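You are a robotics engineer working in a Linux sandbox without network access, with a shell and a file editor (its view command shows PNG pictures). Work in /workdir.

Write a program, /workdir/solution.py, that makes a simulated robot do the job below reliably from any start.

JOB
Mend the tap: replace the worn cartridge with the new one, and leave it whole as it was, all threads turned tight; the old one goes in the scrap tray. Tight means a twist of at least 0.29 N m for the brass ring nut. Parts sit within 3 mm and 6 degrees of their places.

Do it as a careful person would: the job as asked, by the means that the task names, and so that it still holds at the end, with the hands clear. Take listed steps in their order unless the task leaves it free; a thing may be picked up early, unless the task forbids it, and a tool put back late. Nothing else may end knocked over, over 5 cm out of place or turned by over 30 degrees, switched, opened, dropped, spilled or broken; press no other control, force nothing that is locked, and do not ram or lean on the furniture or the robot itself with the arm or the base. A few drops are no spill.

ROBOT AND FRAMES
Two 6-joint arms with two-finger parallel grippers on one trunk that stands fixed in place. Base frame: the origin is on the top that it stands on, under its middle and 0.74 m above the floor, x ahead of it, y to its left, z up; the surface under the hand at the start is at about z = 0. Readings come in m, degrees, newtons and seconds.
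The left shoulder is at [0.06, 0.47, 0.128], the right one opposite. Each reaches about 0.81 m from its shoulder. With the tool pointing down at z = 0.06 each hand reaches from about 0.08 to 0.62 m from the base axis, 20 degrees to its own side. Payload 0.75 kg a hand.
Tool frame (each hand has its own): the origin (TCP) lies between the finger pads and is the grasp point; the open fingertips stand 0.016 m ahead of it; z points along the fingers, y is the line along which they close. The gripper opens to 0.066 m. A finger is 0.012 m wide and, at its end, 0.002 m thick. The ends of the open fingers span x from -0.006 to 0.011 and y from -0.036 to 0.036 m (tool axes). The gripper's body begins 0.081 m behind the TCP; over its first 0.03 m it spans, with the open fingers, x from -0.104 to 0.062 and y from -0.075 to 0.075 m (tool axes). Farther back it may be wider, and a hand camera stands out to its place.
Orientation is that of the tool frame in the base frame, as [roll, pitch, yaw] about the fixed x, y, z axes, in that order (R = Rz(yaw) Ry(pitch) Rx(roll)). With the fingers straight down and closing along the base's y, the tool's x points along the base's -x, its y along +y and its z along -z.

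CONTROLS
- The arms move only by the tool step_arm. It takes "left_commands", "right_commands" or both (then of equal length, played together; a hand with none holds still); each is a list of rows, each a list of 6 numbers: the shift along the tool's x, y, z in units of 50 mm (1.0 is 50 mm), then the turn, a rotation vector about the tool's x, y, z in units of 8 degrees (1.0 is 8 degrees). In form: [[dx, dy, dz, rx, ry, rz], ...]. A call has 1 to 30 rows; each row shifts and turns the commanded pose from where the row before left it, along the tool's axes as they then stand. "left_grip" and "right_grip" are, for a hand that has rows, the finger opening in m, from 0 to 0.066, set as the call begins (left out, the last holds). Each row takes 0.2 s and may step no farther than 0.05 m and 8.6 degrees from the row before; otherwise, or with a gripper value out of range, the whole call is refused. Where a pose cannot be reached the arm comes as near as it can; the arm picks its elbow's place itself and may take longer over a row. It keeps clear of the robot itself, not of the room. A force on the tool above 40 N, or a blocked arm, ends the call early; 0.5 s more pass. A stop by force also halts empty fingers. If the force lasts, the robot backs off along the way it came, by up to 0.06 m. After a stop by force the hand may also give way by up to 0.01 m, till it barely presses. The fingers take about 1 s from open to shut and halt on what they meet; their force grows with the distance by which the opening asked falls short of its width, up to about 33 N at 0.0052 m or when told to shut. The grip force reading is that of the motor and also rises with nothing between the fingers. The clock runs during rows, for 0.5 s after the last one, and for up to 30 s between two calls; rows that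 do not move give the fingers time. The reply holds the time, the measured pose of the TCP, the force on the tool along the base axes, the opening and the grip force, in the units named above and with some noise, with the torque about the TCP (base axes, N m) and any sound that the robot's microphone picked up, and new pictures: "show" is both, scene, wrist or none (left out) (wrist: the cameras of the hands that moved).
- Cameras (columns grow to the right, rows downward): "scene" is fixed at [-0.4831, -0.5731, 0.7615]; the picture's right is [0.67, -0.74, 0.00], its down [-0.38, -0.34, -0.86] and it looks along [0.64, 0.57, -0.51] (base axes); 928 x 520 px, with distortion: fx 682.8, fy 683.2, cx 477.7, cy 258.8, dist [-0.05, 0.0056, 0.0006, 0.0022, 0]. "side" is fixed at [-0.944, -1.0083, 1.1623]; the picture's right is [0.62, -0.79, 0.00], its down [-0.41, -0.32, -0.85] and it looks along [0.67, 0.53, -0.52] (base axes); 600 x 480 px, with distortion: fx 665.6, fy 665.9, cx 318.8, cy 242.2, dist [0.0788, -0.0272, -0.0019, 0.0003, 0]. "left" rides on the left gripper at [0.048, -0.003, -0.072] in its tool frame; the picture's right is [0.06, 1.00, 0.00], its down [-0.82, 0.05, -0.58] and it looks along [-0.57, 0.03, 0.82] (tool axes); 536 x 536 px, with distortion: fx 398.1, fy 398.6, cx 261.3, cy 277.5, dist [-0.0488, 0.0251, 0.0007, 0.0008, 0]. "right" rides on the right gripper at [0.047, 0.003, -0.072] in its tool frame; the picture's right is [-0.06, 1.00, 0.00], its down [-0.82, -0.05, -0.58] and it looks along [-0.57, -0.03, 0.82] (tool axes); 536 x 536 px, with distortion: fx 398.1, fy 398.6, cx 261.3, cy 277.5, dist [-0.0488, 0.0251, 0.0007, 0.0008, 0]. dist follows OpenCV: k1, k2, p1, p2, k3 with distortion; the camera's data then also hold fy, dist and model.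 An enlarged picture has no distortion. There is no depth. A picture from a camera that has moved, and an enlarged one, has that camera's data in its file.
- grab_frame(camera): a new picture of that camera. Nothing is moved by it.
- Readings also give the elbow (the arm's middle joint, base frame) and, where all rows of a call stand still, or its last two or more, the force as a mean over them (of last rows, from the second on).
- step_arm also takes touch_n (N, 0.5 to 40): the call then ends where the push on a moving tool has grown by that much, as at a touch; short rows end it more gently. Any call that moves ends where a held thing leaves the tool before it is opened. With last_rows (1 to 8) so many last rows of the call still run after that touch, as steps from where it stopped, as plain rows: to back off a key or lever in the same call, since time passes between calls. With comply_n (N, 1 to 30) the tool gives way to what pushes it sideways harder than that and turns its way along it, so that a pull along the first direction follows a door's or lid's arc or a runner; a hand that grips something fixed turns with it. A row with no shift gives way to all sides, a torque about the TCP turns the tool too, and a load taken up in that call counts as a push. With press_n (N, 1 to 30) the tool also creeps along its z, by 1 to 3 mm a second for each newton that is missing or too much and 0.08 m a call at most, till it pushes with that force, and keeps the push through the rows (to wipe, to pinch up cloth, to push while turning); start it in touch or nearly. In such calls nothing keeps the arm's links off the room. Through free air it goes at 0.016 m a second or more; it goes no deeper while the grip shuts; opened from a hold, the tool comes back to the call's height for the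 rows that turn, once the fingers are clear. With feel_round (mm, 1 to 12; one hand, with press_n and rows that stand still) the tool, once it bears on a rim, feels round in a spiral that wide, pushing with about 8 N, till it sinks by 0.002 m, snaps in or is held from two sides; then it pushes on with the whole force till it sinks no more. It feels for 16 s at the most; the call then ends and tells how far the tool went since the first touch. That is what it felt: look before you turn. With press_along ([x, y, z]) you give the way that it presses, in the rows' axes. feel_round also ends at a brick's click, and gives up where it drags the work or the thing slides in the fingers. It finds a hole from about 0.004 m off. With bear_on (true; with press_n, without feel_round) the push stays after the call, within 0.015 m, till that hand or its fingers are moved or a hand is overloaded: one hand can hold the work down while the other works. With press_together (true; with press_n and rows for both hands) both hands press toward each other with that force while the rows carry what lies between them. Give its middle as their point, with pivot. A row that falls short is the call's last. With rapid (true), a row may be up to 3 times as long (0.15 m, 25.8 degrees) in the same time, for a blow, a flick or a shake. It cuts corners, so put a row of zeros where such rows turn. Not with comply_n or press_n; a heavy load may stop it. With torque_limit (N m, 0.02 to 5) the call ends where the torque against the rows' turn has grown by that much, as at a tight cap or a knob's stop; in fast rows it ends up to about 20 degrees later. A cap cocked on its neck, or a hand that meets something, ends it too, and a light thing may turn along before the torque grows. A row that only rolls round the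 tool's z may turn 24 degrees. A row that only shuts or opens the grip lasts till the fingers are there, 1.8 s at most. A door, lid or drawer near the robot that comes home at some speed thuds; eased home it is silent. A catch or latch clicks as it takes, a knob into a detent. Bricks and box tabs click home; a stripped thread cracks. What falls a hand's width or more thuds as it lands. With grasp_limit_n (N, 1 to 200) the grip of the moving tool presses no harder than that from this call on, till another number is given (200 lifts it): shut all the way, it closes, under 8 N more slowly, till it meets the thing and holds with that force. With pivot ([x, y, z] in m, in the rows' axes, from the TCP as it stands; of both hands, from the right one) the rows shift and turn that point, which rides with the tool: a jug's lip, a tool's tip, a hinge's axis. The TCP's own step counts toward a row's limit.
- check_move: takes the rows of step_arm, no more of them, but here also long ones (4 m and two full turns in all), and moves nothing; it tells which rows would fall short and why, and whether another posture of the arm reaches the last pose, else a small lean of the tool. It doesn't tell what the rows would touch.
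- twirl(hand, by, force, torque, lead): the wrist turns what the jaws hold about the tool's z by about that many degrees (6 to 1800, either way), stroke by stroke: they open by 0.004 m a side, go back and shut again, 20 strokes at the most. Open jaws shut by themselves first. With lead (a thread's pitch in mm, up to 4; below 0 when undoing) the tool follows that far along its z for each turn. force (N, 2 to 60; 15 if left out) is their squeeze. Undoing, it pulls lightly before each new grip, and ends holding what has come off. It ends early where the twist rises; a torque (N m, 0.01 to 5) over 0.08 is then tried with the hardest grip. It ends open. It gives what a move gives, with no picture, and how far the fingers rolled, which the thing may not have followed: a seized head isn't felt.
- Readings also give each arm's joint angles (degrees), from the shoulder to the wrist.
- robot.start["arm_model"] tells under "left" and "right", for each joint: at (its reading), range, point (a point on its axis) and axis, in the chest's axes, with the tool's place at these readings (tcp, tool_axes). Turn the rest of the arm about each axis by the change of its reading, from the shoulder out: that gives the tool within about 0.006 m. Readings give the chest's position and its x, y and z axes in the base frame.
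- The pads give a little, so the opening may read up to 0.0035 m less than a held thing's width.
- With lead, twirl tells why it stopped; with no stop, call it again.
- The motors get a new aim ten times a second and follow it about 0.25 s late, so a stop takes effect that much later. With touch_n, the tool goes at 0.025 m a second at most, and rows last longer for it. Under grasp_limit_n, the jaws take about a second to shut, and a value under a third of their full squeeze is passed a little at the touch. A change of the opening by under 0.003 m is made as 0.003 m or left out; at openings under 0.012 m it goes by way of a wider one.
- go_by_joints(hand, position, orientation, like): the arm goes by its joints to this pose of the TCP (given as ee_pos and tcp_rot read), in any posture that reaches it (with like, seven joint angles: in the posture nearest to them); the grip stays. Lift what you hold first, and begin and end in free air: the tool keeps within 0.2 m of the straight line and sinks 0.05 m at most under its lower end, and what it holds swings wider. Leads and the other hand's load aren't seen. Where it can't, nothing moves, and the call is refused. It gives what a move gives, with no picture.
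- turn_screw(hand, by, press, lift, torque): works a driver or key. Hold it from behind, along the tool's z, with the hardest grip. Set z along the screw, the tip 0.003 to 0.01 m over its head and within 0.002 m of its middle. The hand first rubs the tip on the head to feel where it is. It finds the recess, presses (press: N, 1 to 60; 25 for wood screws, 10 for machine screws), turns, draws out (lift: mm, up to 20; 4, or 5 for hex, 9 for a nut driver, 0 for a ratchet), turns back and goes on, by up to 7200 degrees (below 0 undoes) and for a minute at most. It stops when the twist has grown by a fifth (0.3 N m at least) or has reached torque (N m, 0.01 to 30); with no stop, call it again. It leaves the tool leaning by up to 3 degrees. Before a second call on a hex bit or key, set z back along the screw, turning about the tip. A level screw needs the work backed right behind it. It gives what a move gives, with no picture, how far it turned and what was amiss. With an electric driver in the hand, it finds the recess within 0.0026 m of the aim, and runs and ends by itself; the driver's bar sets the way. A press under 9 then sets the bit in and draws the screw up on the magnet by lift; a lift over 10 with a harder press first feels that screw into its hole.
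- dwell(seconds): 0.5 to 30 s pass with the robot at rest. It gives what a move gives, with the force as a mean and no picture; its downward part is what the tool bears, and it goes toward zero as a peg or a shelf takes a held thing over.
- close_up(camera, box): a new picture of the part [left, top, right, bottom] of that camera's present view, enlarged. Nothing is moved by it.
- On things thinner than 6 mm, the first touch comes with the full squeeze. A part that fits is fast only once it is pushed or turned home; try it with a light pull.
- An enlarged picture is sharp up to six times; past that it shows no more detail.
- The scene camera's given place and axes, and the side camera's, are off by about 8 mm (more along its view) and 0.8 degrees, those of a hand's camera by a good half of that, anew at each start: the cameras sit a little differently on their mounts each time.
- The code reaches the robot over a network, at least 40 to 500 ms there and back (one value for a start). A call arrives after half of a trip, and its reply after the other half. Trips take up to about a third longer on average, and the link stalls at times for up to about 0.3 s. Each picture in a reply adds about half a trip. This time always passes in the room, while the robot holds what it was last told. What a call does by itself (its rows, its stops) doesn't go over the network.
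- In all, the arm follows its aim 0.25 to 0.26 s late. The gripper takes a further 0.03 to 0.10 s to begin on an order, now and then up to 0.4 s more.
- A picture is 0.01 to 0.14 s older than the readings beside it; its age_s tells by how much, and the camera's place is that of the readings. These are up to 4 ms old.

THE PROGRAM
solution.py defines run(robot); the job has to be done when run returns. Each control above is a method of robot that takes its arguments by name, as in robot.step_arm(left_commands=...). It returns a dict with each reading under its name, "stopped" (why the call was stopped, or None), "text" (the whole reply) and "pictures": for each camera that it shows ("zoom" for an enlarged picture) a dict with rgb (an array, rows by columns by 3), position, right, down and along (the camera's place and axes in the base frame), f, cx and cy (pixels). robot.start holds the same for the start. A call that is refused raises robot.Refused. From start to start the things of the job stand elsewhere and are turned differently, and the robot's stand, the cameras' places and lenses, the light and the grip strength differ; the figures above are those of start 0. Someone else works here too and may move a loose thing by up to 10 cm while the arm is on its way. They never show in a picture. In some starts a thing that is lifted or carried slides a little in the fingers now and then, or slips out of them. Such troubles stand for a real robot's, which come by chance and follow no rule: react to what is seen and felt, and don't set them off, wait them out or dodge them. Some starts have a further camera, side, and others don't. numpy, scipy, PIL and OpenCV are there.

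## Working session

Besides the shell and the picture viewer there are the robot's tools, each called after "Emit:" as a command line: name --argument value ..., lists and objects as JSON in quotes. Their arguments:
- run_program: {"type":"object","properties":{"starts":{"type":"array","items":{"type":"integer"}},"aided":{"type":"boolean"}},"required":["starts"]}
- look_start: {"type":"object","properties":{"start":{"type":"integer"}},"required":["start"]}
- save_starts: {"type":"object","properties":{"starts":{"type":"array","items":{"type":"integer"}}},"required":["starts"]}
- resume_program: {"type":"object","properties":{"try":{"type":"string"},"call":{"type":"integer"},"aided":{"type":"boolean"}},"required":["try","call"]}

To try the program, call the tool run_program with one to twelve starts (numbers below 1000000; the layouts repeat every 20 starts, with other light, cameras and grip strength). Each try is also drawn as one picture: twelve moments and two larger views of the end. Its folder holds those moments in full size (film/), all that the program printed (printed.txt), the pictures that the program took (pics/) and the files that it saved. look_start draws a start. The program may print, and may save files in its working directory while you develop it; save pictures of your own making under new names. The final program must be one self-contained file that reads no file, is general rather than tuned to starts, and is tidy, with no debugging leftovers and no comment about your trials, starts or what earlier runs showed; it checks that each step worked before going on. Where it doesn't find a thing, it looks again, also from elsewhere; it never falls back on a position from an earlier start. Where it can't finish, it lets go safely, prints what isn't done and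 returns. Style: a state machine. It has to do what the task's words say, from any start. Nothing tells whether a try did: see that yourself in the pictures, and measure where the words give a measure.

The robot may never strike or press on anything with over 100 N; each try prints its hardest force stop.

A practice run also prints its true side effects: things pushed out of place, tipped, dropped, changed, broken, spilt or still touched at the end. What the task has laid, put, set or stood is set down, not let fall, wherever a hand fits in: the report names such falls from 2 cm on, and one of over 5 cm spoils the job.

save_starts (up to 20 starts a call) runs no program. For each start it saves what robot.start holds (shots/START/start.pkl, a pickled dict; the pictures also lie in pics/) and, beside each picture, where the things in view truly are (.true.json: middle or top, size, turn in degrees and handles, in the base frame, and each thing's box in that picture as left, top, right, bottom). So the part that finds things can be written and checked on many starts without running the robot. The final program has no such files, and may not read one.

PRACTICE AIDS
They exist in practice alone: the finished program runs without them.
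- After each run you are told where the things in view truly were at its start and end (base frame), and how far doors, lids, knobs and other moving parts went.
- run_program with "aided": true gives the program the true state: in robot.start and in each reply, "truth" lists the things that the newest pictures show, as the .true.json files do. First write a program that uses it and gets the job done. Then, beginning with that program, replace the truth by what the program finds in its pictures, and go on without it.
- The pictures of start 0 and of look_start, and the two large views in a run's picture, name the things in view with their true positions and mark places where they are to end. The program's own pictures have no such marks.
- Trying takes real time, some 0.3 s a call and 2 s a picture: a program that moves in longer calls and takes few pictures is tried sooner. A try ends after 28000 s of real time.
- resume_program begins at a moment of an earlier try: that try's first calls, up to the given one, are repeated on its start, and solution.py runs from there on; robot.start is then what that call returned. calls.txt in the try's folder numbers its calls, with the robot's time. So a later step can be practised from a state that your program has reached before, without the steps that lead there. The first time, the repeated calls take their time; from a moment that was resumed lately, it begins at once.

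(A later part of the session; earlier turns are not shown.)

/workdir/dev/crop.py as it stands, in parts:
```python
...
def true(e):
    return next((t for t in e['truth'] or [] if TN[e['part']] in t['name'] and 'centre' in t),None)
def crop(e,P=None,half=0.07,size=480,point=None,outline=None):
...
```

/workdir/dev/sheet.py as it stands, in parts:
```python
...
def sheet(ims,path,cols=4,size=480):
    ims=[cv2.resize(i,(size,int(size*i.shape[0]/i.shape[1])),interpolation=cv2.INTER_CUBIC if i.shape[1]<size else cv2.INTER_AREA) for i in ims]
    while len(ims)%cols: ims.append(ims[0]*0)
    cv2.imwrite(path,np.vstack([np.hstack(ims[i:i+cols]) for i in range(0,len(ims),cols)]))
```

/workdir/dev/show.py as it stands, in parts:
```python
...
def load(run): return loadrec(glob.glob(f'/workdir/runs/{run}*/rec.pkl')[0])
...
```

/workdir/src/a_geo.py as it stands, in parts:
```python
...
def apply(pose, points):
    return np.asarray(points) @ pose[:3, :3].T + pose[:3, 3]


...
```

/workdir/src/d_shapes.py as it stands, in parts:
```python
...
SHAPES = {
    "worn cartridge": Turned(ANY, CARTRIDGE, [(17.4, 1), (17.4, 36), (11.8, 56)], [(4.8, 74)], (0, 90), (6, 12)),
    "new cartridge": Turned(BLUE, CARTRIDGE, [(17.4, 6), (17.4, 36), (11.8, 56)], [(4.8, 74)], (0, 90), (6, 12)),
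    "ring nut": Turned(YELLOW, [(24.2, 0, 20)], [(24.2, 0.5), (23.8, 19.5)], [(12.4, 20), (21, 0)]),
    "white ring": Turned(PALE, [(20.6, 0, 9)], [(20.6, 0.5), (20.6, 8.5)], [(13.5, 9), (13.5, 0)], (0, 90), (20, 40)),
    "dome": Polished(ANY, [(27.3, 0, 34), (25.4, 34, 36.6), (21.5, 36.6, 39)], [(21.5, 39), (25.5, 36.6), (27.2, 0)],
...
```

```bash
                                (self.part.name,), need)

    def into_tray(self, arm, grip):
        """The tool pose that stands the part in the tray, or None."""
        release = raised(self.releases[0], TRAY_FLOOR + 0.006)
        return next(self.settings(arm, grip, release, self.tray[:3, 3], 0.005), None)

    def leads_on(self, pose):
        """Whether the part, let go at that pose, can be taken a step further."""
        if stage(pose):
            legs = [(arm, grip) for grip, reached in zip(self.part.grips, self.stages) if reached < stage(pose)
                    for arm in self.arms]
        else:
            legs, pose = self.last_legs, upright(pose[:3, 3] * [1, 1, 0], yaw_of(pose))
        return any(self.take_at(arm, pose, grip, 0.018, 0.07) is not None for arm, grip in legs)

    def place(self, arm, grip, releases, onward=True):
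        """The tool pose that sets the part on the table in the first of these poses that will do, or None."""
        shape = self.part.shape
        shoulders = [each.chain.shoulder for each in [arm] + [other for other, _ in self.last_legs[:1]]]

        def cost(point):
            reach = max(norm((point - shoulder)[:2]) for shoulder in shoulders)
            return norm(point - self.tap[:3, 3]) + 0.8 * max(reach, 0.26) + 3 * max(reach - 0.48, 0)

        radius = shape.radius + norm(shape.middle[:2]) + 0.004
        points = list(islice(self.room.places(radius, cost, (self.part.name,)), 90))
        for release in (pose for pose in releases if clears_table(pose @ grip.pose, grip.opening)):
            for point in points:
                for tool in islice(self.settings(arm, grip, release, point, 0.025), 1 if shape.spins(release) else 12):
                    if not onward or self.leads_on(tool @ inverse(grip.pose)):
                        return tool
        return None

    def way(self, due):
        """Arm, grip and tool pose that take the part from where it lies; if it is `due`, to its goal if may be."""
        pose = self.part.pose
        for need in (0.008, 0.001):
            for arm, grip in self.last_legs if due and tilt_of(pose) < 5 * DEG else ():
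                tool = self.take_at(arm, pose, grip, need)
                if tool is not None:
                    return arm, grip, tool
            ways = [(arm, grip, self.take_at(arm, pose, grip, need)) for grip in self.part.grips for arm in self.arms]
            for release in (each for each in self.releases if stage(each) <= stage(pose)):
                def strain(way):
                    arm, grip, tool = way
                    return max(lean_of(tool), lean_of(release @ grip.pose)) + 0.2 * (arm is not self.arms[0]) \
                        + 0.3 * max(-tool[2, 0], 0)

                fit = [way for way in ways if way[2] is not None and clears_table(release @ way[1].pose, way[1].opening)]
                for arm, grip, tool in sorted(fit, key=strain)[:3]:
                    if self.place(arm, grip, [release]) is not None:
                        return arm, grip, tool
        raise Trouble(f"the hands cannot get at the {self.part.name}")


E
cat > src/h_scout.py <<'E'
# ---------------------------------------------------------------- looking for things

ANY_ROLL = (0, -45, 45, -90, 90)
SEEN, SURE = 0.35, 0.5      # the shares of a part's outline that confirm it where it is expected, and elsewhere


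class Scout:
    """Both arms in their room, and the searches that they make with their cameras."""

    def __init__(self, robot):
        self.robot = robot
        self.arms = [Arm(robot, hand) for hand in ("left", "right")]
        self.room = Room(self.arms)
        self.arm = None         # the one at work
        self.sights = []        # the pictures of the last look round, with arm and joint angles
        self.survey = self.tray = None

    @property
    def tap(self):
        return self.survey.tap

    @staticmethod
    def lookout(arm, swing):
        """A pose high over the arm's own side, swung toward the table's middle."""
        bearing = -np.sign(arm.chain.shoulder[1]) * swing * DEG
        return at_height(hand_down(arm.chain.shoulder + 0.24 * toward(bearing), bearing), SAFE_HEIGHT + 0.01)

    def park(self, arm):
        home = self.lookout(arm, 0)
        if norm(arm.pose[:3, 3] - home[:3, 3]) > 0.04:
            self.room.travel(arm, home)

    def use(self, arm):
        """Make this the arm at work, with the other one out of its way."""
        for other in self.arms:
            if other is not arm:
                self.park(other)
        self.arm = arm
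        return arm

    def nearest(self, point):
        return min(self.arms, key=lambda arm: norm(arm.chain.shoulder - point))

    def in_reach(self, point):
        return 0.11 < norm((self.nearest(point).chain.shoulder - point)[:2]) < 0.7

    def watcher(self, point):
        """Set an arm to look at a point: the one at work if it is near enough or has its hand full."""
        near = norm((self.arm.chain.shoulder - point)[:2]) < 0.58
        self.use(self.arm if near or len(self.arm.load) else self.nearest(point))

    def look_at(self, point, distance, back, rolls=ANY_ROLL):
        """A picture of the point by the arm at work, or None if it has no way to see it."""
        arm = self.arm
        tool = self.room.best(arm, vantages(arm, point, distance, back, rolls), OPEN, arm.load, need=0.02, back=0)
        if tool is None:
            return None
        self.room.travel(arm, tool, OPEN)
        view = arm.look()
        view.hide(apply(arm.pose, arm.load))
        return view

    def look_around(self, point):
        """Pictures of the point from up to three sides."""
        self.watcher(point)
        views = [self.look_at(point, 0.15, 0.05, rolls) for rolls in ((80, 60, 105), (0, 20, -20), (-80, -60, -105))]
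        views = [view for view in views if view]
        if len(views) < 2:
            views.append(self.look_at(point, 0.25, 0.05))
        return [view for view in views if view]

    def sweep_table(self):
        for arm in self.arms:
            self.park(arm)
        self.sights = [(View(self.robot.grab_frame(camera=name)["pictures"][name]), None, None)
                       for name in ("scene", "side") if name in self.robot.start["pictures"]]
        for arm in self.arms:
            for swing in (0, 30, 60, 90):
                self.room.travel(arm, self.lookout(arm, swing), OPEN)
                self.sights.append((arm.look(), arm, arm.q))
            self.park(arm)

    def views(self, fixed=True):
        """The pictures of the last look round, placed by the calibration as it now stands."""
        for view, arm, q in self.sights:
            if arm:
                view.pose = arm.pose_at(q) @ arm.mount
        return [view for view, arm, _ in self.sights if arm or fixed]

    def glimpses(self, spots, fixed=True):
        """Places within reach at which `spots(view)` finds something in the last look round, the likeliest first."""
        points = [point * [1, 1, 0] for view in self.views(fixed)[::-1] for point in spots(view) if self.in_reach(point)]
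        places = []
        for point in sorted(points, key=lambda point: -sum(norm(point - other) < 0.05 for other in points)):
            if all(norm(point - place) > 0.08 for place in places):
                places.append(point)
        return places

    def tiles(self):
        """Places that cover the table round the arms."""
        points = grid((0.25, 0.08, 0.42, -0.08, 0.58), (0, 0.18, -0.18, 0.36, -0.36, 0.54, -0.54), (0.0,))
        return [point for point in points if self.in_reach(point) and self.room.distances(point + UP * 0.2) > 0]

    @staticmethod
    def trays(view):
        return view.blobs(view.coloured(YELLOW), 0.015, 0.11)

    def seek_tray(self):
        """Look for the tray where it last was, then where its colour shows in a new look round, then all over."""
        def leads():
            if self.tray is not None:
                yield from ((self.tray[:3, 3], rolls) for rolls in ((0, -45, 45), (90, 60), (-90, -60)))
            self.sweep_table()
            yield from ((point, ANY_ROLL) for point in self.glimpses(self.trays)[:4] + self.tiles())

        for point, rolls in leads():
            self.watcher(point)
            view = self.look_at(point, 0.25, 0.02, rolls)
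            if view:
                score, tray = find_tray(view, upright(point), 0.12)
                if score > 0.55:
                    self.tray = tray
                    self.room.set_tray(tray)
                    return
        raise Trouble("the scrap tray is not found")

    def strays_near(self, point, shape):
        """The places round a point where something unknown of the shape's size lies, the nearest first."""
        self.watcher(point)
        view = self.look_at(point, 0.24, 0.04)
        spots = [spot * [1, 1, 0] for spot in (self.room.strays(view, shape) if view else [])]
        return sorted((spot for spot in spots if norm(spot - point) < 0.17 and self.in_reach(spot)),
                      key=lambda spot: norm(spot - point))[:3]

    def leads(self, part):
        """Where a part may be, as (point, poses there, doubt, depth, tilt), the likeliest first.

        These are: round its last place, wherever a new look round shows something, on the tap, in the tray, on the
        tap's plate, and at last all over the table.
        """
        shape, tried = part.shape, []
        doubt = 0.018 + norm(shape.middle[:2])

        def on_table(points):
            for point in points:
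                for spot in self.strays_near(point, shape):
                    if all(norm(spot - other) > 0.02 for other in tried):
                        tried.append(spot)
                        yield spot + UP * 0.015, shape.strewn(shape.rests(), spot), doubt, 0.014, 0

        if part.pose is not None:
            yield from on_table([apply(part.pose, shape.middle) * [1, 1, 0]])
        self.sweep_table()
        yield from on_table(self.glimpses(lambda view: self.room.strays(view, shape), fixed=False)[:5])
        top = self.tap[:3, 3] + UP * (part.seat + shape.height / 2 + 0.012)
        perches = shape.strewn([axes for axes in shape.turns() if tilt_of(axes) < 52 * DEG], 0)
        perches = [frame(top - apply(pose, UP * shape.height / 2)) @ pose for pose in perches]
        yield top, perches, 0.02, 0.02, 4 * DEG
        for base, floor in ((self.tray, TRAY_FLOOR), (self.tap, PLATE[2]), (self.tap, part.seat + 0.007)):
            point = base[:3, 3] + UP * floor
            yield point, shape.strewn(shape.rests(), point), 0.025 if floor > 0.05 else 0.07, 0.02, 0
        yield from on_table(self.tiles())
        for spot in tried[:3]:
            yield spot + UP * 0.02, shape.strewn(shape.turns(), spot + UP * 0.005), doubt + 0.01, 0.016, 4 * DEG

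    def seek(self, part):
        """Find a part, wherever and however it lies; returns its pose."""
        self.room.solids.pop(part.name, None)
        best = (0.0, None)
        for point, *guesses in self.leads(part):
            views = self.look_around(point)
            if views:
                best = max(best, make_out(views, part.shape, *guesses), key=lambda each: each[0])
            if best[0] > SURE:
                break
        if best[0] < SEEN:
            raise Trouble(f"the {part.name} is not found")
        return best[1]


E
mv src/g_job.py /tmp/g_job_old.py
cat > src/j_job.py <<'E'
# ---------------------------------------------------------------- the job

NUT_PITCH = 0.00133
NUT_TWIST = 0.48        # N m beyond the wrist's own friction; the job asks for 0.29
LEAST_NUT_TWIST = 0.36


class Mender(Scout):
    """The state machine: each state does one step, checks it and names the next state."""

    TRIES, VISITS = 4, 14   # how often a state may fail, and come up at all, for one part
    REMEDIES = {"press_home": "take_off", "screw_on": "unscrew", "tighten": "screw_on"}

    def __init__(self, robot):
        super().__init__(robot)
        body = grips_round(0.022, 0.034)
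        self.old = Part("worn cartridge", 0.082, 0.025, 0.056, 0.0226, body)
        self.new = Part("new cartridge", 0.082, 0.025, 0.056, 0.0226, body, prod=0.027, ledge=0.037)
        self.nut = Part("ring nut", 0.103, 0.004, 0.019, 0.048, grips_round(0.011, 0.048))
        self.lever = Part("lever", 0.140, 0.002, 0.023, 0.0473, lever_grips(0.0473), prod=0.028)
        self.build = [self.new, self.nut,
                      Part("white ring", 0.123, 0.0, 0.0178, 0.0408, grips_round(0.0065, 0.0408)),
                      Part("dome", 0.100, 0.002, 0.032, 0.053, grips_round(0.019, 0.053), prod=0.032), self.lever,
                      Part("button", 0.160, 0.002, 0.0255, 0.0203, grips_round(0.012, 0.0203), prod=0.012)]
        self.stack = [self.old] + self.build[1:]    # what is on the tap, from the bottom up
        self.worker = None      # the arm that works at the tap
        self.part = None        # the part in hand, or next in line
        self.failed = None      # the state that last failed

    def run(self):
        state, visits, failures = "look_round", Counter(), Counter()
        while state != "done":
            key = (state, self.part)
            visits[key] += 1
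            if visits[key] > self.VISITS or failures[key] >= self.TRIES:
                state = "give_up"
            try:
                state = getattr(self, state)()
            except Trouble as trouble:
                print(f"{state}: {trouble}")
                failures[key] += 1
                self.failed, state = state, "recover" if self.part else "look_round"

    # ------------------------------------------------------------ where things are

    def seat(self, part):
        return self.tap @ upright(UP * part.seat, part.yaw)

    def put(self, part, pose):
        part.pose, part.grip = pose, None
        self.room.set_part(part)

    def place_tap(self):
        self.room.set_tap(self.tap)
        for part in self.stack:
            self.put(part, self.seat(part))

    def on_tap(self):
        return ["tap"] + [part.name for part in self.stack]

    def stack_top(self):
        return max([COLLAR_TOP] + [part.seat + part.shape.height for part in self.stack if part is not self.part])

    def over_tap(self, pose):
        return apart(pose, self.tap) < 0.045 and pose[2, 3] > 0.07

    def scrapped(self):
        """Whether the worn cartridge lies in the tray."""
        if self.tray is None or self.old in self.stack or self.old.grip:
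            return False
        corners = apply(inverse(self.tray) @ self.old.pose, self.old.shape.hull)
        return (abs(corners[:, :2]) < TRAY[:2]).all() and corners[:, 2].min() < TRAY[2] - 0.01

    def next_part(self):
        """The part whose turn it is, or None when all is done."""
        if self.old in self.stack:
            return self.stack[-1]
        if not self.scrapped():
            return self.old
        return next((part for part in self.build if part not in self.stack), None)

    def planner(self):
        arms = sorted(self.arms, key=lambda arm: arm is not self.worker)
        return Planner(self.room, self.part, arms, self.tap, self.tray if self.part is self.old else None)

    # ------------------------------------------------------------ states: taking stock

    def look_round(self):
        self.sweep_table()
        return "find_tap"

    def find_tap(self):
        """Go over each red spot that may be the tap's button, until the whole tap shows below it."""
        spots = [(tap_under(view, point, YAWS, 0)[0], point) for view in self.views()
                 for point in view.buttons() if self.in_reach(point)]
        for point in [point for _, point in sorted(spots, key=lambda spot: -spot[0])][:5] + self.tiles():
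            arm = self.use(self.nearest(point))
            view = self.look_at(np.r_[point[:2], 0.1], SAFE_HEIGHT - 0.1, 0.05)
            for button in view.buttons() if view else []:
                score, tap = tap_under(view, button, span(175 * DEG, 9 * DEG), 8 * DEG)
                fit = Fit(view, tap_outline, tap, spread_of(0.01, 3 * DEG), reaches=(6, 4, 2.5, 2))
                if score > 0.5 and fit.share > 0.6 and arm.found_mount is not None:
                    self.survey = Survey(self.arms, upright(button, yaw_of(fit.pose)))
                    self.survey.add(arm, view, fit)
                    return "calibrate"
        raise Trouble("the tap is not found")

    def calibrate(self):
        """Look at the tap from several sides with each hand, until each sees it where it expects it."""
        self.worker = min(self.arms,
                          key=lambda arm: norm(arm.chain.shoulder - self.tap[:3, 3]) - 0.05 * (arm is self.arm))
        rounds = ((0, 0.21, 0.05), (-55, 0.16, 0.04), (0, 0.15, 0.08), (55, 0.16, 0.04), (0, 0.19, 0.17),
                  (0, 0.12, 0.26), (0, 0.14, 0.03))
        closer = ((110, 0.14, 0.02), (55, 0.125, 0), (-55, 0.125, 0), (-110, 0.14, 0.02), (0, 0.12, 0))
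        for arm in sorted(self.arms, key=lambda arm: arm is not self.worker):
            self.use(arm)
            seen = [self.sight_tap(*each) for each in (rounds + closer if arm is self.worker else rounds)]
            if arm is self.worker and (sum(miss < 0.05 for miss in seen) < 5 or min(seen[-3:]) > 0.0015):
                raise Trouble("the hand does not see the tap where it should")
        return "take_stock"

    def sight_tap(self, roll, distance, back):
        """Add one sight of the tap; returns how far its top was from where it was expected."""
        self.place_tap()
        view = self.look_at(self.tap[:3, 3] + UP * 0.1, distance, back, rolls=(roll,))
        if view is None or self.arm.found_mount is None:
            return np.inf
        top, doubt = apply(self.tap, UP * BUTTON_TOP), self.survey.doubt(self.arm)
        starts = [self.tap] + [tap_under(view, button, yaw_of(self.tap) + span(24 * DEG, 6 * DEG), 8 * DEG)[1]
                               for button in view.buttons() if norm(button - top) < 0.07]
        fit = max((Fit(view, tap_outline, self.tap, 4 * doubt, start, reaches=(8, 5, 3, 2)) for start in starts),
                  key=lambda fit: fit.share)
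        if fit.share < 0.6:
            return np.inf
        self.survey.add(self.arm, view, fit)
        return norm((apply(fit.pose, UP * BUTTON_TOP) - top)[:2])

    def take_stock(self):
        """Chart the leaflet and the bare table, find the tray and the new cartridge, and note how the lever stands."""
        self.place_tap()
        leaflet, score = find_leaflet(self.views(fixed=False))
        if score > 0.2:
            self.room.set_leaflet(leaflet)
        self.room.chart(self.views(), self.tap)
        for point in self.glimpses(self.trays)[:1]:
            self.tray = upright(point)
        for point in self.glimpses(lambda view: view.blobs(view.coloured(BLUE), 0.028, 0.04))[:1]:
            self.put(self.new, upright(point))
        self.seek_tray()
        self.put(self.new, self.seek(self.new))
        self.lever.yaw = self.lever_yaw(span(60 * DEG, 0.5 * DEG))
        self.place_tap()
        return "plan"

    def lever_yaw(self, yaws):
        """How the lever on the tap is turned, seen from above it."""
        arm, seat = self.use(self.worker), self.tap @ frame(UP * self.lever.seat)
        rolls = [wrap(yaw_of(seat) + side - arm.chain.bearing(seat[:3, 3])) / DEG for side in (np.pi, 2.4, -2.4)]
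        view = self.look_at(seat[:3, 3] + UP * 0.02, 0.1, 0.0, rolls)
        if view is None:
            raise Trouble("the hand cannot look at the lever")
        _, pose = search(view, self.lever.shape.seen_in(seat, seat), seat @ nudges(yaw=yaws), nudges(), 0.001)
        return wrap(yaw_of(pose) - yaw_of(seat))

    def plan(self):
        self.part = self.next_part()
        if self.part is None:
            return "finish"
        if self.part in self.stack:
            return "unscrew" if self.part is self.nut else "take_off"
        return "pick_up"

    # ------------------------------------------------------------ holding parts

    def come_round(self, tool):
        """Bring the open fingers round the part."""
        arm = self.arm
        arm.settle(backed(tool, 0.02), 0.001)
        arm.move(tool, stride=0.005)
        arm.settle(tool)
        arm.relax()

    def clasp(self, tool, grip):
        """Shut the fingers on the part that the tool pose was meant for, and check by its width that they have it."""
        arm, part = self.arm, self.part
        arm.grip(0.0)
        if abs(arm.width - grip.width) > 0.003:
            raise Trouble(f"the fingers do not have the {part.name}")
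        offset = apply(inverse(tool), arm.pose[:3, 3]) * [1, 0, 1]
        part.grip = part.taken = Grip(grip.pose @ frame(offset), grip.width)
        arm.load = part.load(part.grip)
        self.room.solids.pop(part.name, None)

    def held_pose(self):
        return self.arm.pose @ inverse(self.part.grip.pose)

    def lift(self):
        """Raise the held part clear of what it lay on; off the tap it is drawn by feel."""
        arm, part = self.arm, self.part
        tool, rise = arm.pose, 0.03
        if self.over_tap(self.held_pose()):
            foot = part.shape.lowest(self.held_pose())
            if foot < part.seat + part.bite + 0.004:
                if arm.push(raised(tool, part.seat + part.bite + 0.006 - foot), 25) > 0.002:
                    raise Trouble(f"the {part.name} does not come off")
                arm.ease(tool)
            rise = self.stack_top() + 0.014 - foot
        if part in self.stack:
            self.stack.remove(part)
        arm.move(arm.chain.drawn_in(raised(tool, max(rise, 0.0))), stride=0.007)

    def gauge(self):
        """See how the part now sits in the fingers; says whether it has slid."""
        arm, part = self.arm, self.part
        if arm.width < 0.002:
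            raise Trouble(f"the {part.name} has left the fingers")
        share, pose, slid = find_held(arm.look(), part.shape, arm.pose, arm.pose @ inverse(part.taken.pose))
        if share < SEEN:
            return False
        part.grip = Grip(inverse(pose) @ arm.pose, part.grip.width)
        part.taken = part.grip if slid else part.taken
        arm.load = part.load(part.grip)
        return slid

    def let_go(self, pose):
        """Open the fingers round the part, which stays at that pose, and back clear of it."""
        arm, part, grip = self.arm, self.part, self.part.grip
        arm.grip(grip.opening)
        arm.load = NO_POINTS
        self.put(part, pose)
        arm.move(backed(arm.pose, part.hover(grip)), stride=0.008)

    # ------------------------------------------------------------ states: taking the tap apart

    def stance(self, tools, opening, load=NO_POINTS):
        """The best of these tool poses at the tap."""
        tool = self.room.best(self.use(self.worker), tools, opening, load, skip=self.on_tap())
        if tool is None:
            raise Trouble(f"the hand cannot get at the {self.part.name} on the tap")
        return tool

    def take_off(self):
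        part, grip = self.part, self.part.straight
        tool = self.stance(part.tools(part.pose, grip), grip.opening)
        height = max(self.stack_top() + TIP + 0.014, tool[2, 3] + part.hover(grip))
        self.room.travel(self.arm, at_height(tool, height), grip.opening)
        self.come_round(tool)
        self.clasp(tool, grip)
        self.lift()
        self.gauge()
        return "lay_down"

    def stroke(self):
        """The widest range of headings in which the hand can turn the nut."""
        headings = self.worker.chain.bearing(self.tap[:3, 3]) + span(110 * DEG, 10 * DEG)
        tools = [hand_down(apply(self.seat(self.nut), UP * self.nut.grasp), heading) for heading in headings]
        best, clear = [], []
        for heading, gap in zip(headings, self.room.clearances(self.worker, tools, OPEN, skip=self.on_tap())):
            clear = clear + [heading] if gap > 0.008 else []
            best = max(best, clear, key=len)
        if len(best) < 7:
            raise Trouble("there is no room to turn the ring nut")
        return best[0], best[-1]

    def nut_tool(self, heading):
        return hand_down(self.nut.pose[:3, 3] + UP * self.nut.grasp, heading)

    def take_nut(self, heading):
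        """Take hold of the nut on the tap; returns the tool's pose."""
        arm, tool = self.use(self.worker), self.nut_tool(heading)
        if norm(arm.pose[:3, 3] - tool[:3, 3]) < 0.008:
            arm.grip(OPEN)
            arm.move(tool)
            arm.settle(tool, 0.0008)
            arm.relax()
        else:
            self.room.travel(arm, at_height(tool, self.stack_top() + TIP + 0.014), OPEN)
            self.come_round(tool)
        self.clasp(tool, self.nut.straight)
        return tool

    def turn_nut(self, angle, pace, limit):
        """Turn the held nut; returns how far it went and whether the twist grew by `limit`, which ends that."""
        arm, nut = self.arm, self.nut
        before = arm.q[5]
        stopped = arm.spin(angle, pace, torque_limit=limit)
        turned = arm.chain.sense * (arm.q[5] - before)
        height = nut.pose[2, 3] + NUT_PITCH * turned / (2 * np.pi)
        nut.pose = at_height(self.tap, np.clip(height, nut.seat, nut.seat + nut.bite))
        return abs(turned), stopped

    def unscrew(self):
        """Undo the nut stroke by stroke, trying it with a light pull after each."""
        low, high = self.stroke()
        for _ in range(int(2200 * DEG / (high - low))):
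            self.take_nut(low)
            if self.turn_nut(15 * DEG, 3 * DEG, 1.5)[1] or self.turn_nut(high - low - 15 * DEG, 8 * DEG, 1.5)[1]:
                raise Trouble("the ring nut does not turn")
            tool = self.nut_tool(high)
            if self.arm.push(raised(tool, 0.008), 8) < 0.002:
                self.arm.ease(tool)
                self.lift()
                self.gauge()
                return "lay_down"
            self.arm.relax()
        raise Trouble("the ring nut does not come off")

    # ------------------------------------------------------------ states: parts on the table

    def find(self):
        self.put(self.part, self.seek(self.part))
        return "pick_up" if self.over_tap(self.part.pose) else "plan"

    def fit_to_go_on(self):
        """Whether the held part is due on the tap, and is held from straight above by the worker."""
        part = self.part
        return part is self.next_part() and part is not self.old and self.arm is self.worker \
            and part.grip.pose[2, 2] < -np.cos(9 * DEG) and abs(self.arm.width - part.straight.width) < 0.003 \
            and norm(step_of(inverse(part.straight.pose) @ part.grip.pose)[:3]) < 0.008 \
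            and (part is not self.lever or part.grip.pose[1, 1] < -0.9)

    def pick_up(self):
        part = self.part
        arm, grip, tool = self.planner().way(due=part is self.next_part())
        hover = part.hover(grip)
        self.room.travel(self.use(arm), backed(tool, hover + 0.02), grip.opening)
        for doubt in (0.02, 0.004):
            share, pose = find_part(arm.look(), part.shape, tool @ inverse(grip.pose), doubt)
            if share < SEEN:
                return "find"
            self.put(part, pose)
            tool = pose @ grip.pose
            arm.settle(backed(tool, hover), 0.0015)
        self.come_round(tool)
        self.clasp(tool, grip)
        self.lift()
        self.gauge()
        return "put_on" if self.fit_to_go_on() else "lay_down"

    def place_for(self):
        """The tool pose that sets the held part down: in the tray if it belongs there and the hand gets there."""
        arm, part = self.arm, self.part
        if part is self.old and self.planner().into_tray(arm, part.grip) is not None:
            self.seek_tray()
            tool = self.planner().into_tray(arm, part.grip)
            if tool is not None:
                return raised(tool, -0.006)
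        planner = self.planner()
        for onward in (True, False):
            tool = planner.place(arm, part.grip, planner.releases, onward)
            if tool is not None:
                return tool
        raise Trouble(f"there is no place for the {part.name}")

    def lay_down(self):
        arm, part = self.arm, self.part
        tool = self.place_for()
        pose = tool @ inverse(part.grip.pose)
        self.room.travel(arm, raised(tool, 0.045 if part is self.old else 0.025))
        if self.gauge():
            return "lay_down"
        tool = pose @ part.grip.pose
        arm.settle(raised(tool, 0.014), 0.002)
        if not 0.001 < arm.push(raised(tool, -0.02), 3, stride=0.0025) < 0.031:
            self.room.rule_out(pose[:3, 3])
            raise Trouble(f"the {part.name} does not meet the table where it should")
        arm.relax()
        self.let_go(frame(self.held_pose()[:3, 3], pose[:3, :3]))
        if tilt_of(pose) > DEG or find_part(arm.look(), part.shape, part.pose, 0.004)[0] < SEEN:
            return "find"
        if part is self.old and self.scrapped():
            self.seek_tray()
        return "plan"

    # ------------------------------------------------------------ states: building the tap up

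    def put_on(self):
        """Lower the held part onto the tap until it rests on its seat, its thread or its catch."""
        arm, part = self.arm, self.part
        tool = self.stance(part.tools(self.seat(part), part.grip), part.grip.opening, arm.load)
        seat = tool @ inverse(part.grip.pose)
        self.room.travel(arm, at_height(seat, self.stack_top() + 0.014) @ part.grip.pose)
        for x, y in ((0, 0), (1, 0), (-1, 0), (0, 1), (0, -1)):
            self.gauge()
            if not self.fit_to_go_on():
                return "lay_down"
            tool = seat @ frame([0.0015 * x, 0.0015 * y, 0]) @ part.grip.pose
            arm.settle(raised(tool, self.stack_top() + 0.007 - part.seat), 0.0005, part.grasp)
            arm.heard = ""
            arm.push(raised(tool, -0.005), 7)
            if self.held_pose()[2, 3] < part.seat + part.bite + 0.0028:
                break
            arm.ease(tool)
            arm.move(raised(tool, self.stack_top() + 0.012 - part.seat), stride=0.005)
        else:
            raise Trouble(f"the {part.name} does not go on")
        if part.prod:
            arm.push(raised(tool, -0.005), 18, "snap", 0.002)
        arm.ease(tool)
        self.stack.append(part)
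        if part is self.nut:
            part.pose = raised(self.seat(part), part.bite)
            return "screw_on"
        self.let_go(self.seat(part))
        return "press_home" if part.prod and "snap" not in arm.heard else "plan"

    def press_home(self):
        """Press on the part's top with the fingertips until it snaps in or sits at its height."""
        part = self.part
        prod = hand_down(UP * (part.seat + part.ledge + TIP), 0) @ frame([-0.0034, 0, 0])
        tool = self.stance(round_about(self.tap[:3, 3], prod), part.prod)
        arm, clear = self.arm, raised(tool, part.bite + part.shape.height - part.ledge + 0.012)
        self.room.travel(arm, clear, part.prod)
        arm.settle(raised(tool, part.bite + 0.008))
        arm.push(raised(tool, -0.005), 27, "snap", 0.002)
        proud = arm.pose[2, 3] - tool[2, 3]
        arm.ease(tool)
        arm.move(clear, stride=0.008)
        if "snap" not in arm.heard and proud > 0.0012:
            raise Trouble(f"the {part.name} does not go home")
        return "plan"

    def screw_on(self):
        """Run the nut down its thread until the twist rises; if it does so early, the nut is cocked."""
        low, high = self.stroke()
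        for _ in range(int(1700 * DEG / (high - low)) + 2):
            tool = self.take_nut(high)
            self.arm.move(raised(tool, -0.002), force=2.0)
            angle, stopped = self.turn_nut(low - high, 4 * DEG, 0.15)
            if stopped and self.nut.pose[2, 3] < self.nut.seat + 0.4 * self.nut.bite:
                return "tighten"
            if stopped and angle < 20 * DEG:
                break
        raise Trouble("the ring nut does not run down its thread")

    def tighten(self):
        arm, nut = self.arm, self.nut
        low, high = self.stroke()
        nut.pose = self.seat(nut)
        tool = self.take_nut(min(high, (low + high) / 2 + 40 * DEG))
        arm.grip(OPEN)
        arm.spin(-6 * DEG, 2 * DEG, hold=2)
        friction, twist = abs(arm.twist), 0.0
        self.clasp(tool, nut.straight)
        for _ in range(40):
            arm.spin(-1.5 * DEG, 2 * DEG, hold=2)
            twist = max(twist, abs(arm.twist) - friction)
            if twist > NUT_TWIST:
                break
        arm.relax()
        self.let_go(self.seat(nut))
        if twist < LEAST_NUT_TWIST:
            raise Trouble("the ring nut does not get tight")
        return "plan"

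    # ------------------------------------------------------------ states: after a failed step, and the end

    def still_holds(self):
        """Whether the fingers carry the part; what else they have shut on at the tap belongs to the tap."""
        arm, part = self.arm, self.part
        if part.grip is None or part in self.stack:
            return False
        arm.grip(0.0)
        return abs(arm.width - part.grip.width) < 0.003 or arm.width > 0.002 and not self.over_tap(arm.pose)

    def recover(self):
        """Get the hand clear, with the part if it still has it, and go on from where the part now is."""
        arm, part = self.arm, self.part
        if self.still_holds():
            self.lift()
            return "lay_down"
        if part.grip:
            self.put(part, part.pose if part in self.stack else self.held_pose())
        arm.load = NO_POINTS
        if arm.pose[2, 3] < 0.25:
            arm.grip(min(OPEN, arm.width + 0.022))
            arm.move(arm.chain.drawn_in(backed(arm.pose, 0.07)), stride=0.008)
        return self.REMEDIES.get(self.failed, "plan") if part in self.stack else "find"

    def finish(self):
        for arm in self.arms:
            self.park(arm)
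        print("The tap is mended and the worn cartridge is in the scrap tray.")
        return "done"

    def give_up(self):
        """Set down what is held, take the hands away and say what is left to do."""
        with suppress(Trouble):
            state = self.recover() if self.part else None
            for _ in range(self.TRIES):
                state = self.lay_down() if state == "lay_down" else None
        for arm in self.arms:
            with suppress(Trouble):
                self.park(arm)
        undone = ["the worn cartridge is still in the tap"] * (self.old in self.stack)
        undone += ["the worn cartridge is not in the scrap tray"] * (not self.scrapped())
        undone += [f"the {part.name} is not on the tap" for part in self.build if part not in self.stack]
        undone += [f"the {part.name} may not be home" for part in self.stack if part is self.part]
        print("Not done: " + "; ".join(undone) + ".")
        return "done"


def run(robot):
    Mender(robot).run()
E
PYTHONPATH=/workdir/dev python3 - <<'E'
from ed import *
edit('c_arm.py','''        self.heard, effort = "", 0.0 if''','''        effort = 0.0 if''')
edit('z_dev.py',"s.pose@inverse(p.grip))","s.pose@inverse(p.grip.pose))","grip=M.part and M.part.grip,","grip=M.part and M.part.grip and M.part.grip.pose,taken=M.part and M.part.taken and M.part.taken.pose,",
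"""    if not hasattr(view,'n'): return
""","""    if not hasattr(view,'n') or DEV.get('quiet'): return
""",
"tighten recover inspect give_up'","tighten find recover finish give_up'",
"""_wrap(Mender,'after',before=lambda s,st,tr:log('TROUBLE',st,tr,'t%.0f'%DEV['t']))
""","""_print=print
def print(*a): _print(*a); log('TROUBLE',*a,'t%.0f'%DEV['t'])
def _quiet(name,after):
    f=globals()[name]
    def g(*a,**k):
        q=DEV.get('quiet'); DEV['quiet']=True; t=_time.process_time()
        try: r=f(*a,**k)
        finally: DEV['quiet']=q
        if not q: after(r,_time.process_time()-t,*a)
        return r
    globals()[name]=g
def _name(shape): return next(n for n,s in SHAPES.items() if s is shape)
def _note(view,shape,r): DEV['recs'][view.n-1].update(part=_name(shape)); DEV['recs'][view.n-1].setdefault('fits',[]).append((r[1],r[0]))
def _d(a,b): return '%s %s'%((b-a)[:3,3]*1e3,turn_of(b[:3,:3]@a[:3,:3].T)/DEG)
_quiet('find_part',lambda r,t,view,shape,guess,*a:(_note(view,shape,r),log('    part#%d %.2f d'%(view.n,r[0]),_d(guess,r[1]),'at',rel(r[1]),'tilt %.0f'%(tilt_of(r[1])/DEG),tru(DEV['M'].part))))
_quiet('find_held',lambda r,t,view,shape,tool,taken:(_note(view,shape,r),log('    held#%d %.2f %s d'%(view.n,r[0],'SLID' if r[2] else ''),_d(inverse(tool)@taken,inverse(tool)@r[1]),'tilt %.0f'%(tilt_of(r[1])/DEG),tru(DEV['M'].part))))
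_quiet('make_out',lambda r,t,views,shape,g,*a:([_note(v,shape,r) for v in views],log('  MADE OUT',[v.n for v in views],len(g),'%.2f'%r[0],apply(r[1],shape.middle)*1e3,'tilt %.0f cpu %.0f'%(tilt_of(r[1])/DEG,t),[x for n,x in ((n,(t['centre'],t['tilt'])) for n,t in DEV['truth'].items()) if TN[_name(shape)] in n])))
_wrap(Room,'strays',lambda s,r,v,sh:log('    strays#%s'%getattr(v,'n',''),[p[:2]*1e3 for p in r]))
def _lean(t): return 'lean %.0f (x%+.2f y%+.2f)'%(lean_of(t)/DEG,t[2,0],t[2,1])
_wrap(Planner,'way',lambda s,r,**k:log('  WAY',r[0].hand,'grip',next(i for i,g in enumerate(s.part.grips) if g is r[1]),_lean(r[2]),'from tilt %.0f'%(tilt_of(s.part.pose)/DEG),'cpu%.0f'%_time.process_time()))
_wrap(Mender,'place_for',lambda s,r:log('  PLACE',s.arm.hand,r[:3,3]*1e3,_lean(r),'tilt %.0f'%(tilt_of(r@inverse(s.part.grip.pose))/DEG),'cpu%.0f'%_time.process_time()))
""","solids=M.room.solids)","solids={n:[x.points for x in s] for n,s in M.room.solids.items()})",
"print('CRASH'","_print('CRASH'")
E
sed -i "s/o=outline or (SHAPES\[e\['part'\]\].outline if e\['part'\] else tap_outline if e\['state'\]!='take_stock' else SHAPES\['new cartridge'\].outline)/o=outline or (SHAPES[e['part']].seen_in(P,P) if e['part'] else tap_outline)/" dev/show.py
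sed -i "s/E=(outline or SHAPES\[e\['part'\]\].outline)/E=(outline or SHAPES[e['part']].seen_in(P,P))/" dev/crop.py
python3 - <<'E'
s=open('/workdir/dev/tloc.py').read()
a=s.index("        if c[2]>0.08:"); b=s.index("        box=")
s=s[:a]+'''        if c[2]>0.08:
            top=es[0]['tap'][:3,3]+UP*(SEAT[part]+S.height/2+0.012)
            G=[frame(top-apply(p,UP*S.height/2))@p for p in S.strewn([a for a in S.turns() if tilt_of(a)<52*DEG],0)]
            share,P=make_out(views,S,G,0.02,0.02,4*DEG)
        else:
            p=c*[1,1,0]+np.r_[rng.uniform(-.01,.01,2),0.018*(t['foot_top_z'][0]>0.015)]; doubt=0.018+norm(S.middle[:2])
            share,P=make_out(views,S,S.strewn(S.rests(),p),doubt,0.014,0)
            if share<0.5:
                print(' (%.2f)'%share); share,P=make_out(views,S,S.strewn(S.turns(),p+UP*0.005),doubt+0.01,0.016,4*DEG)
'''+s[b:]
open('/workdir/dev/tloc.py','w').write(s)
E
src/mk.sh; (python3 dev/tloc.py lever,dome 024_start20 024_start22 024_start28 024_start30 024_start31 024_start34 > /tmp/o1.txt; cp /tmp/a.png /tmp/b.png) & sleep 1; sed 's#/tmp/a.png#/tmp/c.png#' dev/tloc.py > /tmp/tloc2.py; python3 /tmp/tloc2.py "button,ring nut,white ring" 024_start20 024_start21 024_start22 024_start28 024_start31 024_start34; wait; cat /tmp/o1.txt
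```

```text
2231 ../solution.py
024_start20 button share 0.79 err [ 6.7 -8.4  1.5] tilt 53 true 53 2s
024_start21 button share 0.80 err [-3.9 -4.2 -1.7] tilt 12 true 0 2s
024_start22 button share 0.72 err [-2.7 -2.  -0.2] tilt 90 true 90 2s
 (0.28)
024_start28 button share 0.33 err [-18.5  21.1  17.3] tilt 44 true 0 11s
024_start31 button share 0.81 err [-6.4 -2.6 -4.1] tilt 53 true 180 2s
024_start31 white ring share 0.55 err [-9.9 -3.3 -1. ] tilt 0 true 180 1s
024_start31 ring nut share 0.84 err [-8.3 -2.7 -3.5] tilt 46 true 49 2s
 (0.39)
024_start34 button share 0.54 err [-9.9 -4.8 20.6] tilt 90 true 53 11s
024_start20 lever share 0.69 err [-2.3 -6.8 -2. ] tilt 176 true 176 7s
024_start20 dome share 0.82 err [ 2.7 -8.3 -1. ] tilt 24 true 23 3s
024_start22 lever share 0.71 err [-3.2 -2.4 -2. ] tilt 0 true 0 6s
024_start22 dome share 0.90 err [-3.8 -1.1  0.5] tilt 31 true 31 3s
 (0.44)
024_start28 lever share 0.63 err [-21.1  15.9  -2.3] tilt 102 true 141 219s
024_start28 dome share 0.88 err [ 2.1 -1.8  0.5] tilt 35 true 32 3s
024_start30 lever share 0.79 err [ 2.9 -0.3 -1. ] tilt 176 true 176 7s
024_start31 lever share 0.63 err [-7.4 -3.4 -5.5] tilt 90 true 90 7s
024_start31 dome share 0.83 err [-10.1  -4.5  -1.2] tilt 90 true 90 1s
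024_start34 lever share 0.77 err [-0.2 -0.2 -3.5] tilt 176 true 176 6s
024_start34 dome share 0.77 err [ 6.5  1.5 -0.2] tilt 90 true 90 1s
```

View /tmp/c.png

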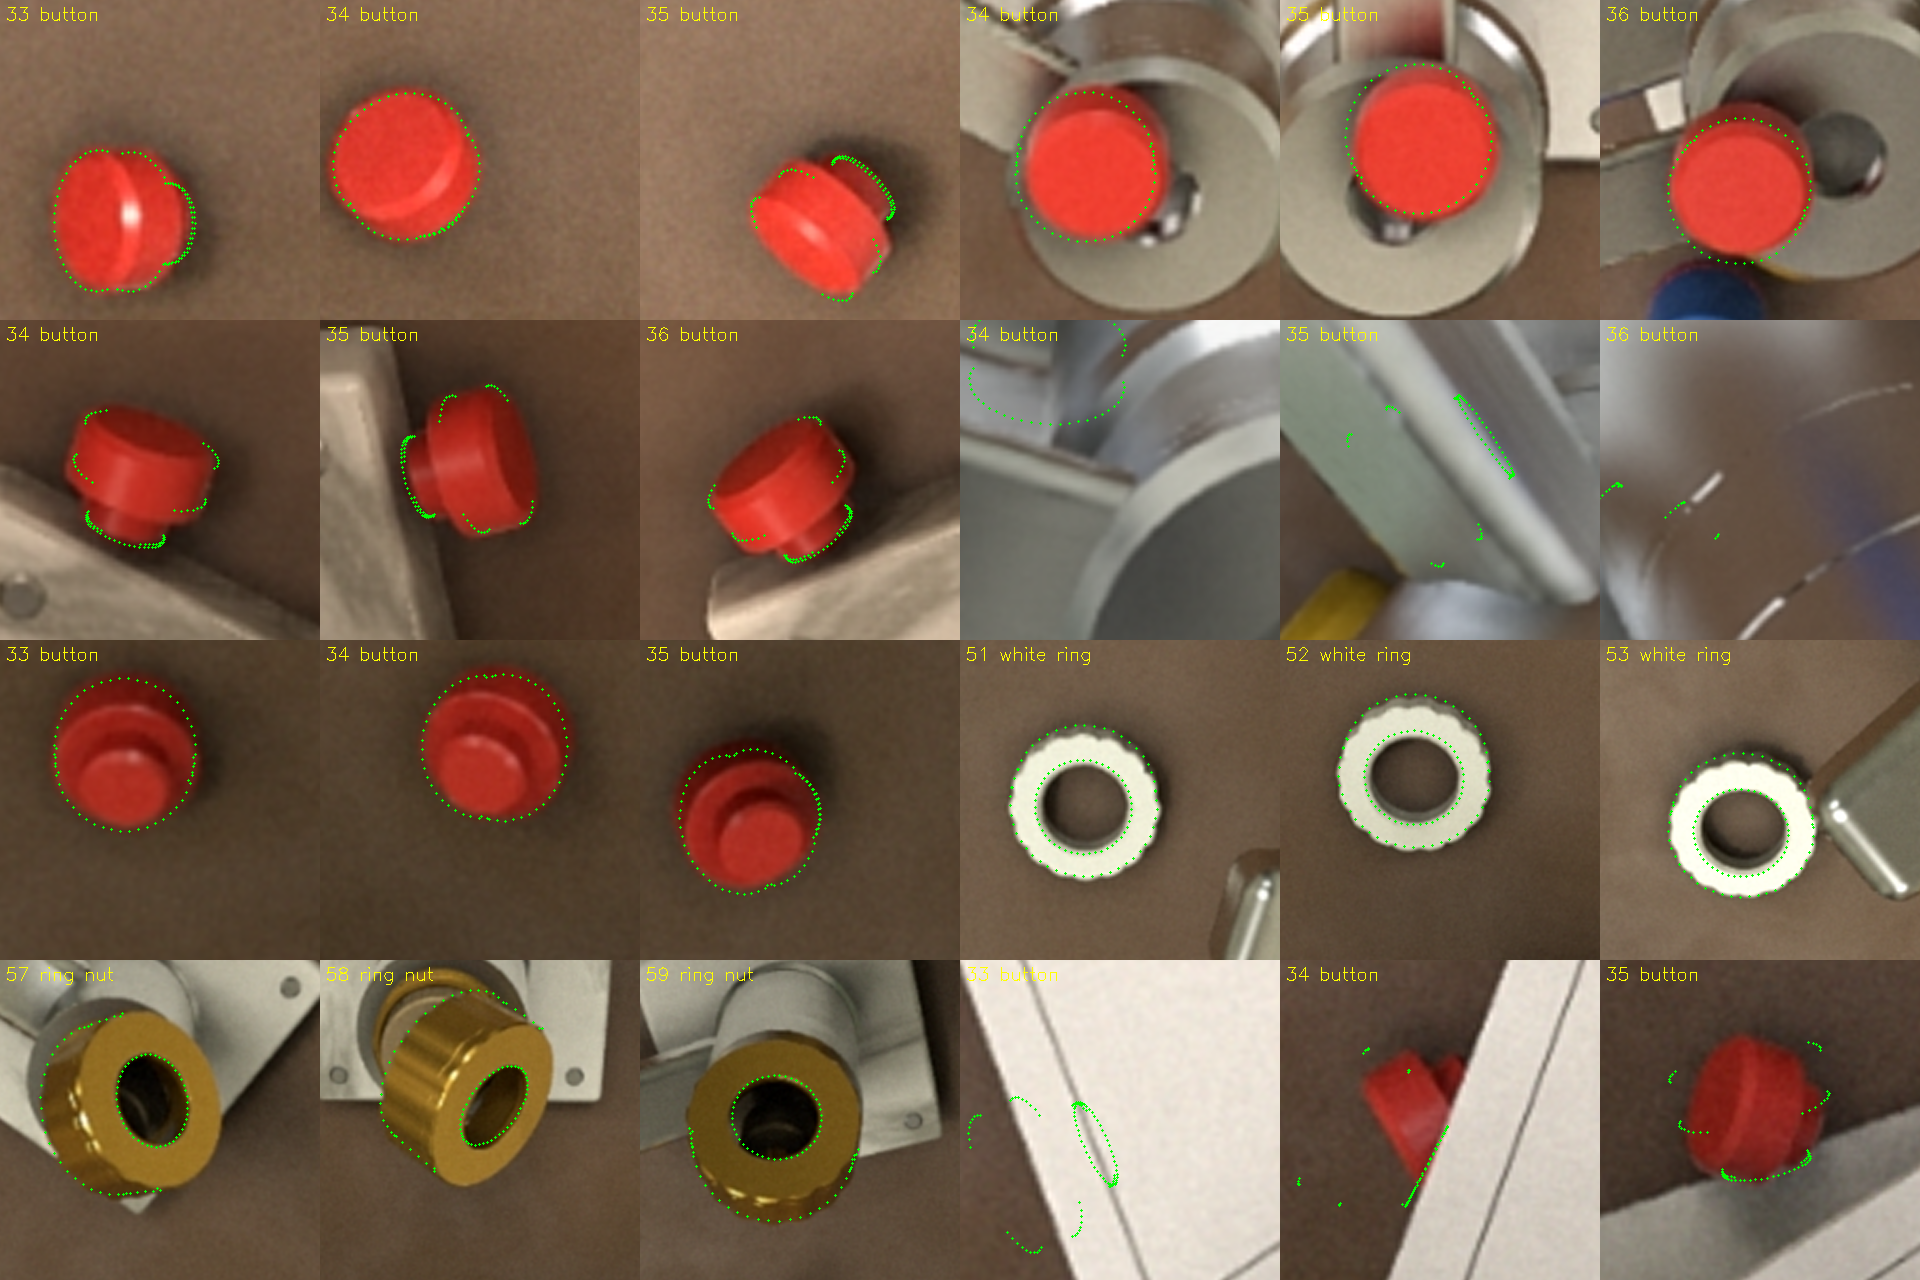

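```bash
cd /workdir; PYTHONPATH=/workdir/dev python3 - <<'E'
from crop import *
ims=[]
for run in ('023_start9','023_start12'):
    R=load(run)
    for part,half in (('white ring',0.028),('ring nut',0.034),('button',0.016)):
        es=[e for e in R if e['part']==part and e['state']=='pick_up' and e.get('fits')]
        e=es[1]; P=e['fits'][-1][0]
        ims.append(crop(e,None,half=half,point=apply(P,SHAPES[part].middle)))
        if run=='023_start9': ims.append(crop(e,P,half=half,point=apply(P,SHAPES[part].middle)))
R=load('024_start31')
for n in (52,53,54):
    e=R[n-1]; ims.append(crop(e,None,half=0.028,point=np.array(true(e)['centre'])+[-0.0099,-0.0033,-0.001]))
sheet(ims,'/tmp/a.png',cols=4,size=480)
E
```

```text
Traceback (most recent call last):
  File "<stdin>", line 1, in <module>
  File "/workdir/dev/crop.py", line 4, in <module>
    from show import *
  File "/workdir/dev/show.py", line 4, in <module>
    from tl import loadrec
  File "/workdir/dev/tl.py", line 1, in <module>
    import numpy as np, cv2, pickle, json, glob
ModuleNotFoundError: No module named 'cv2'
```

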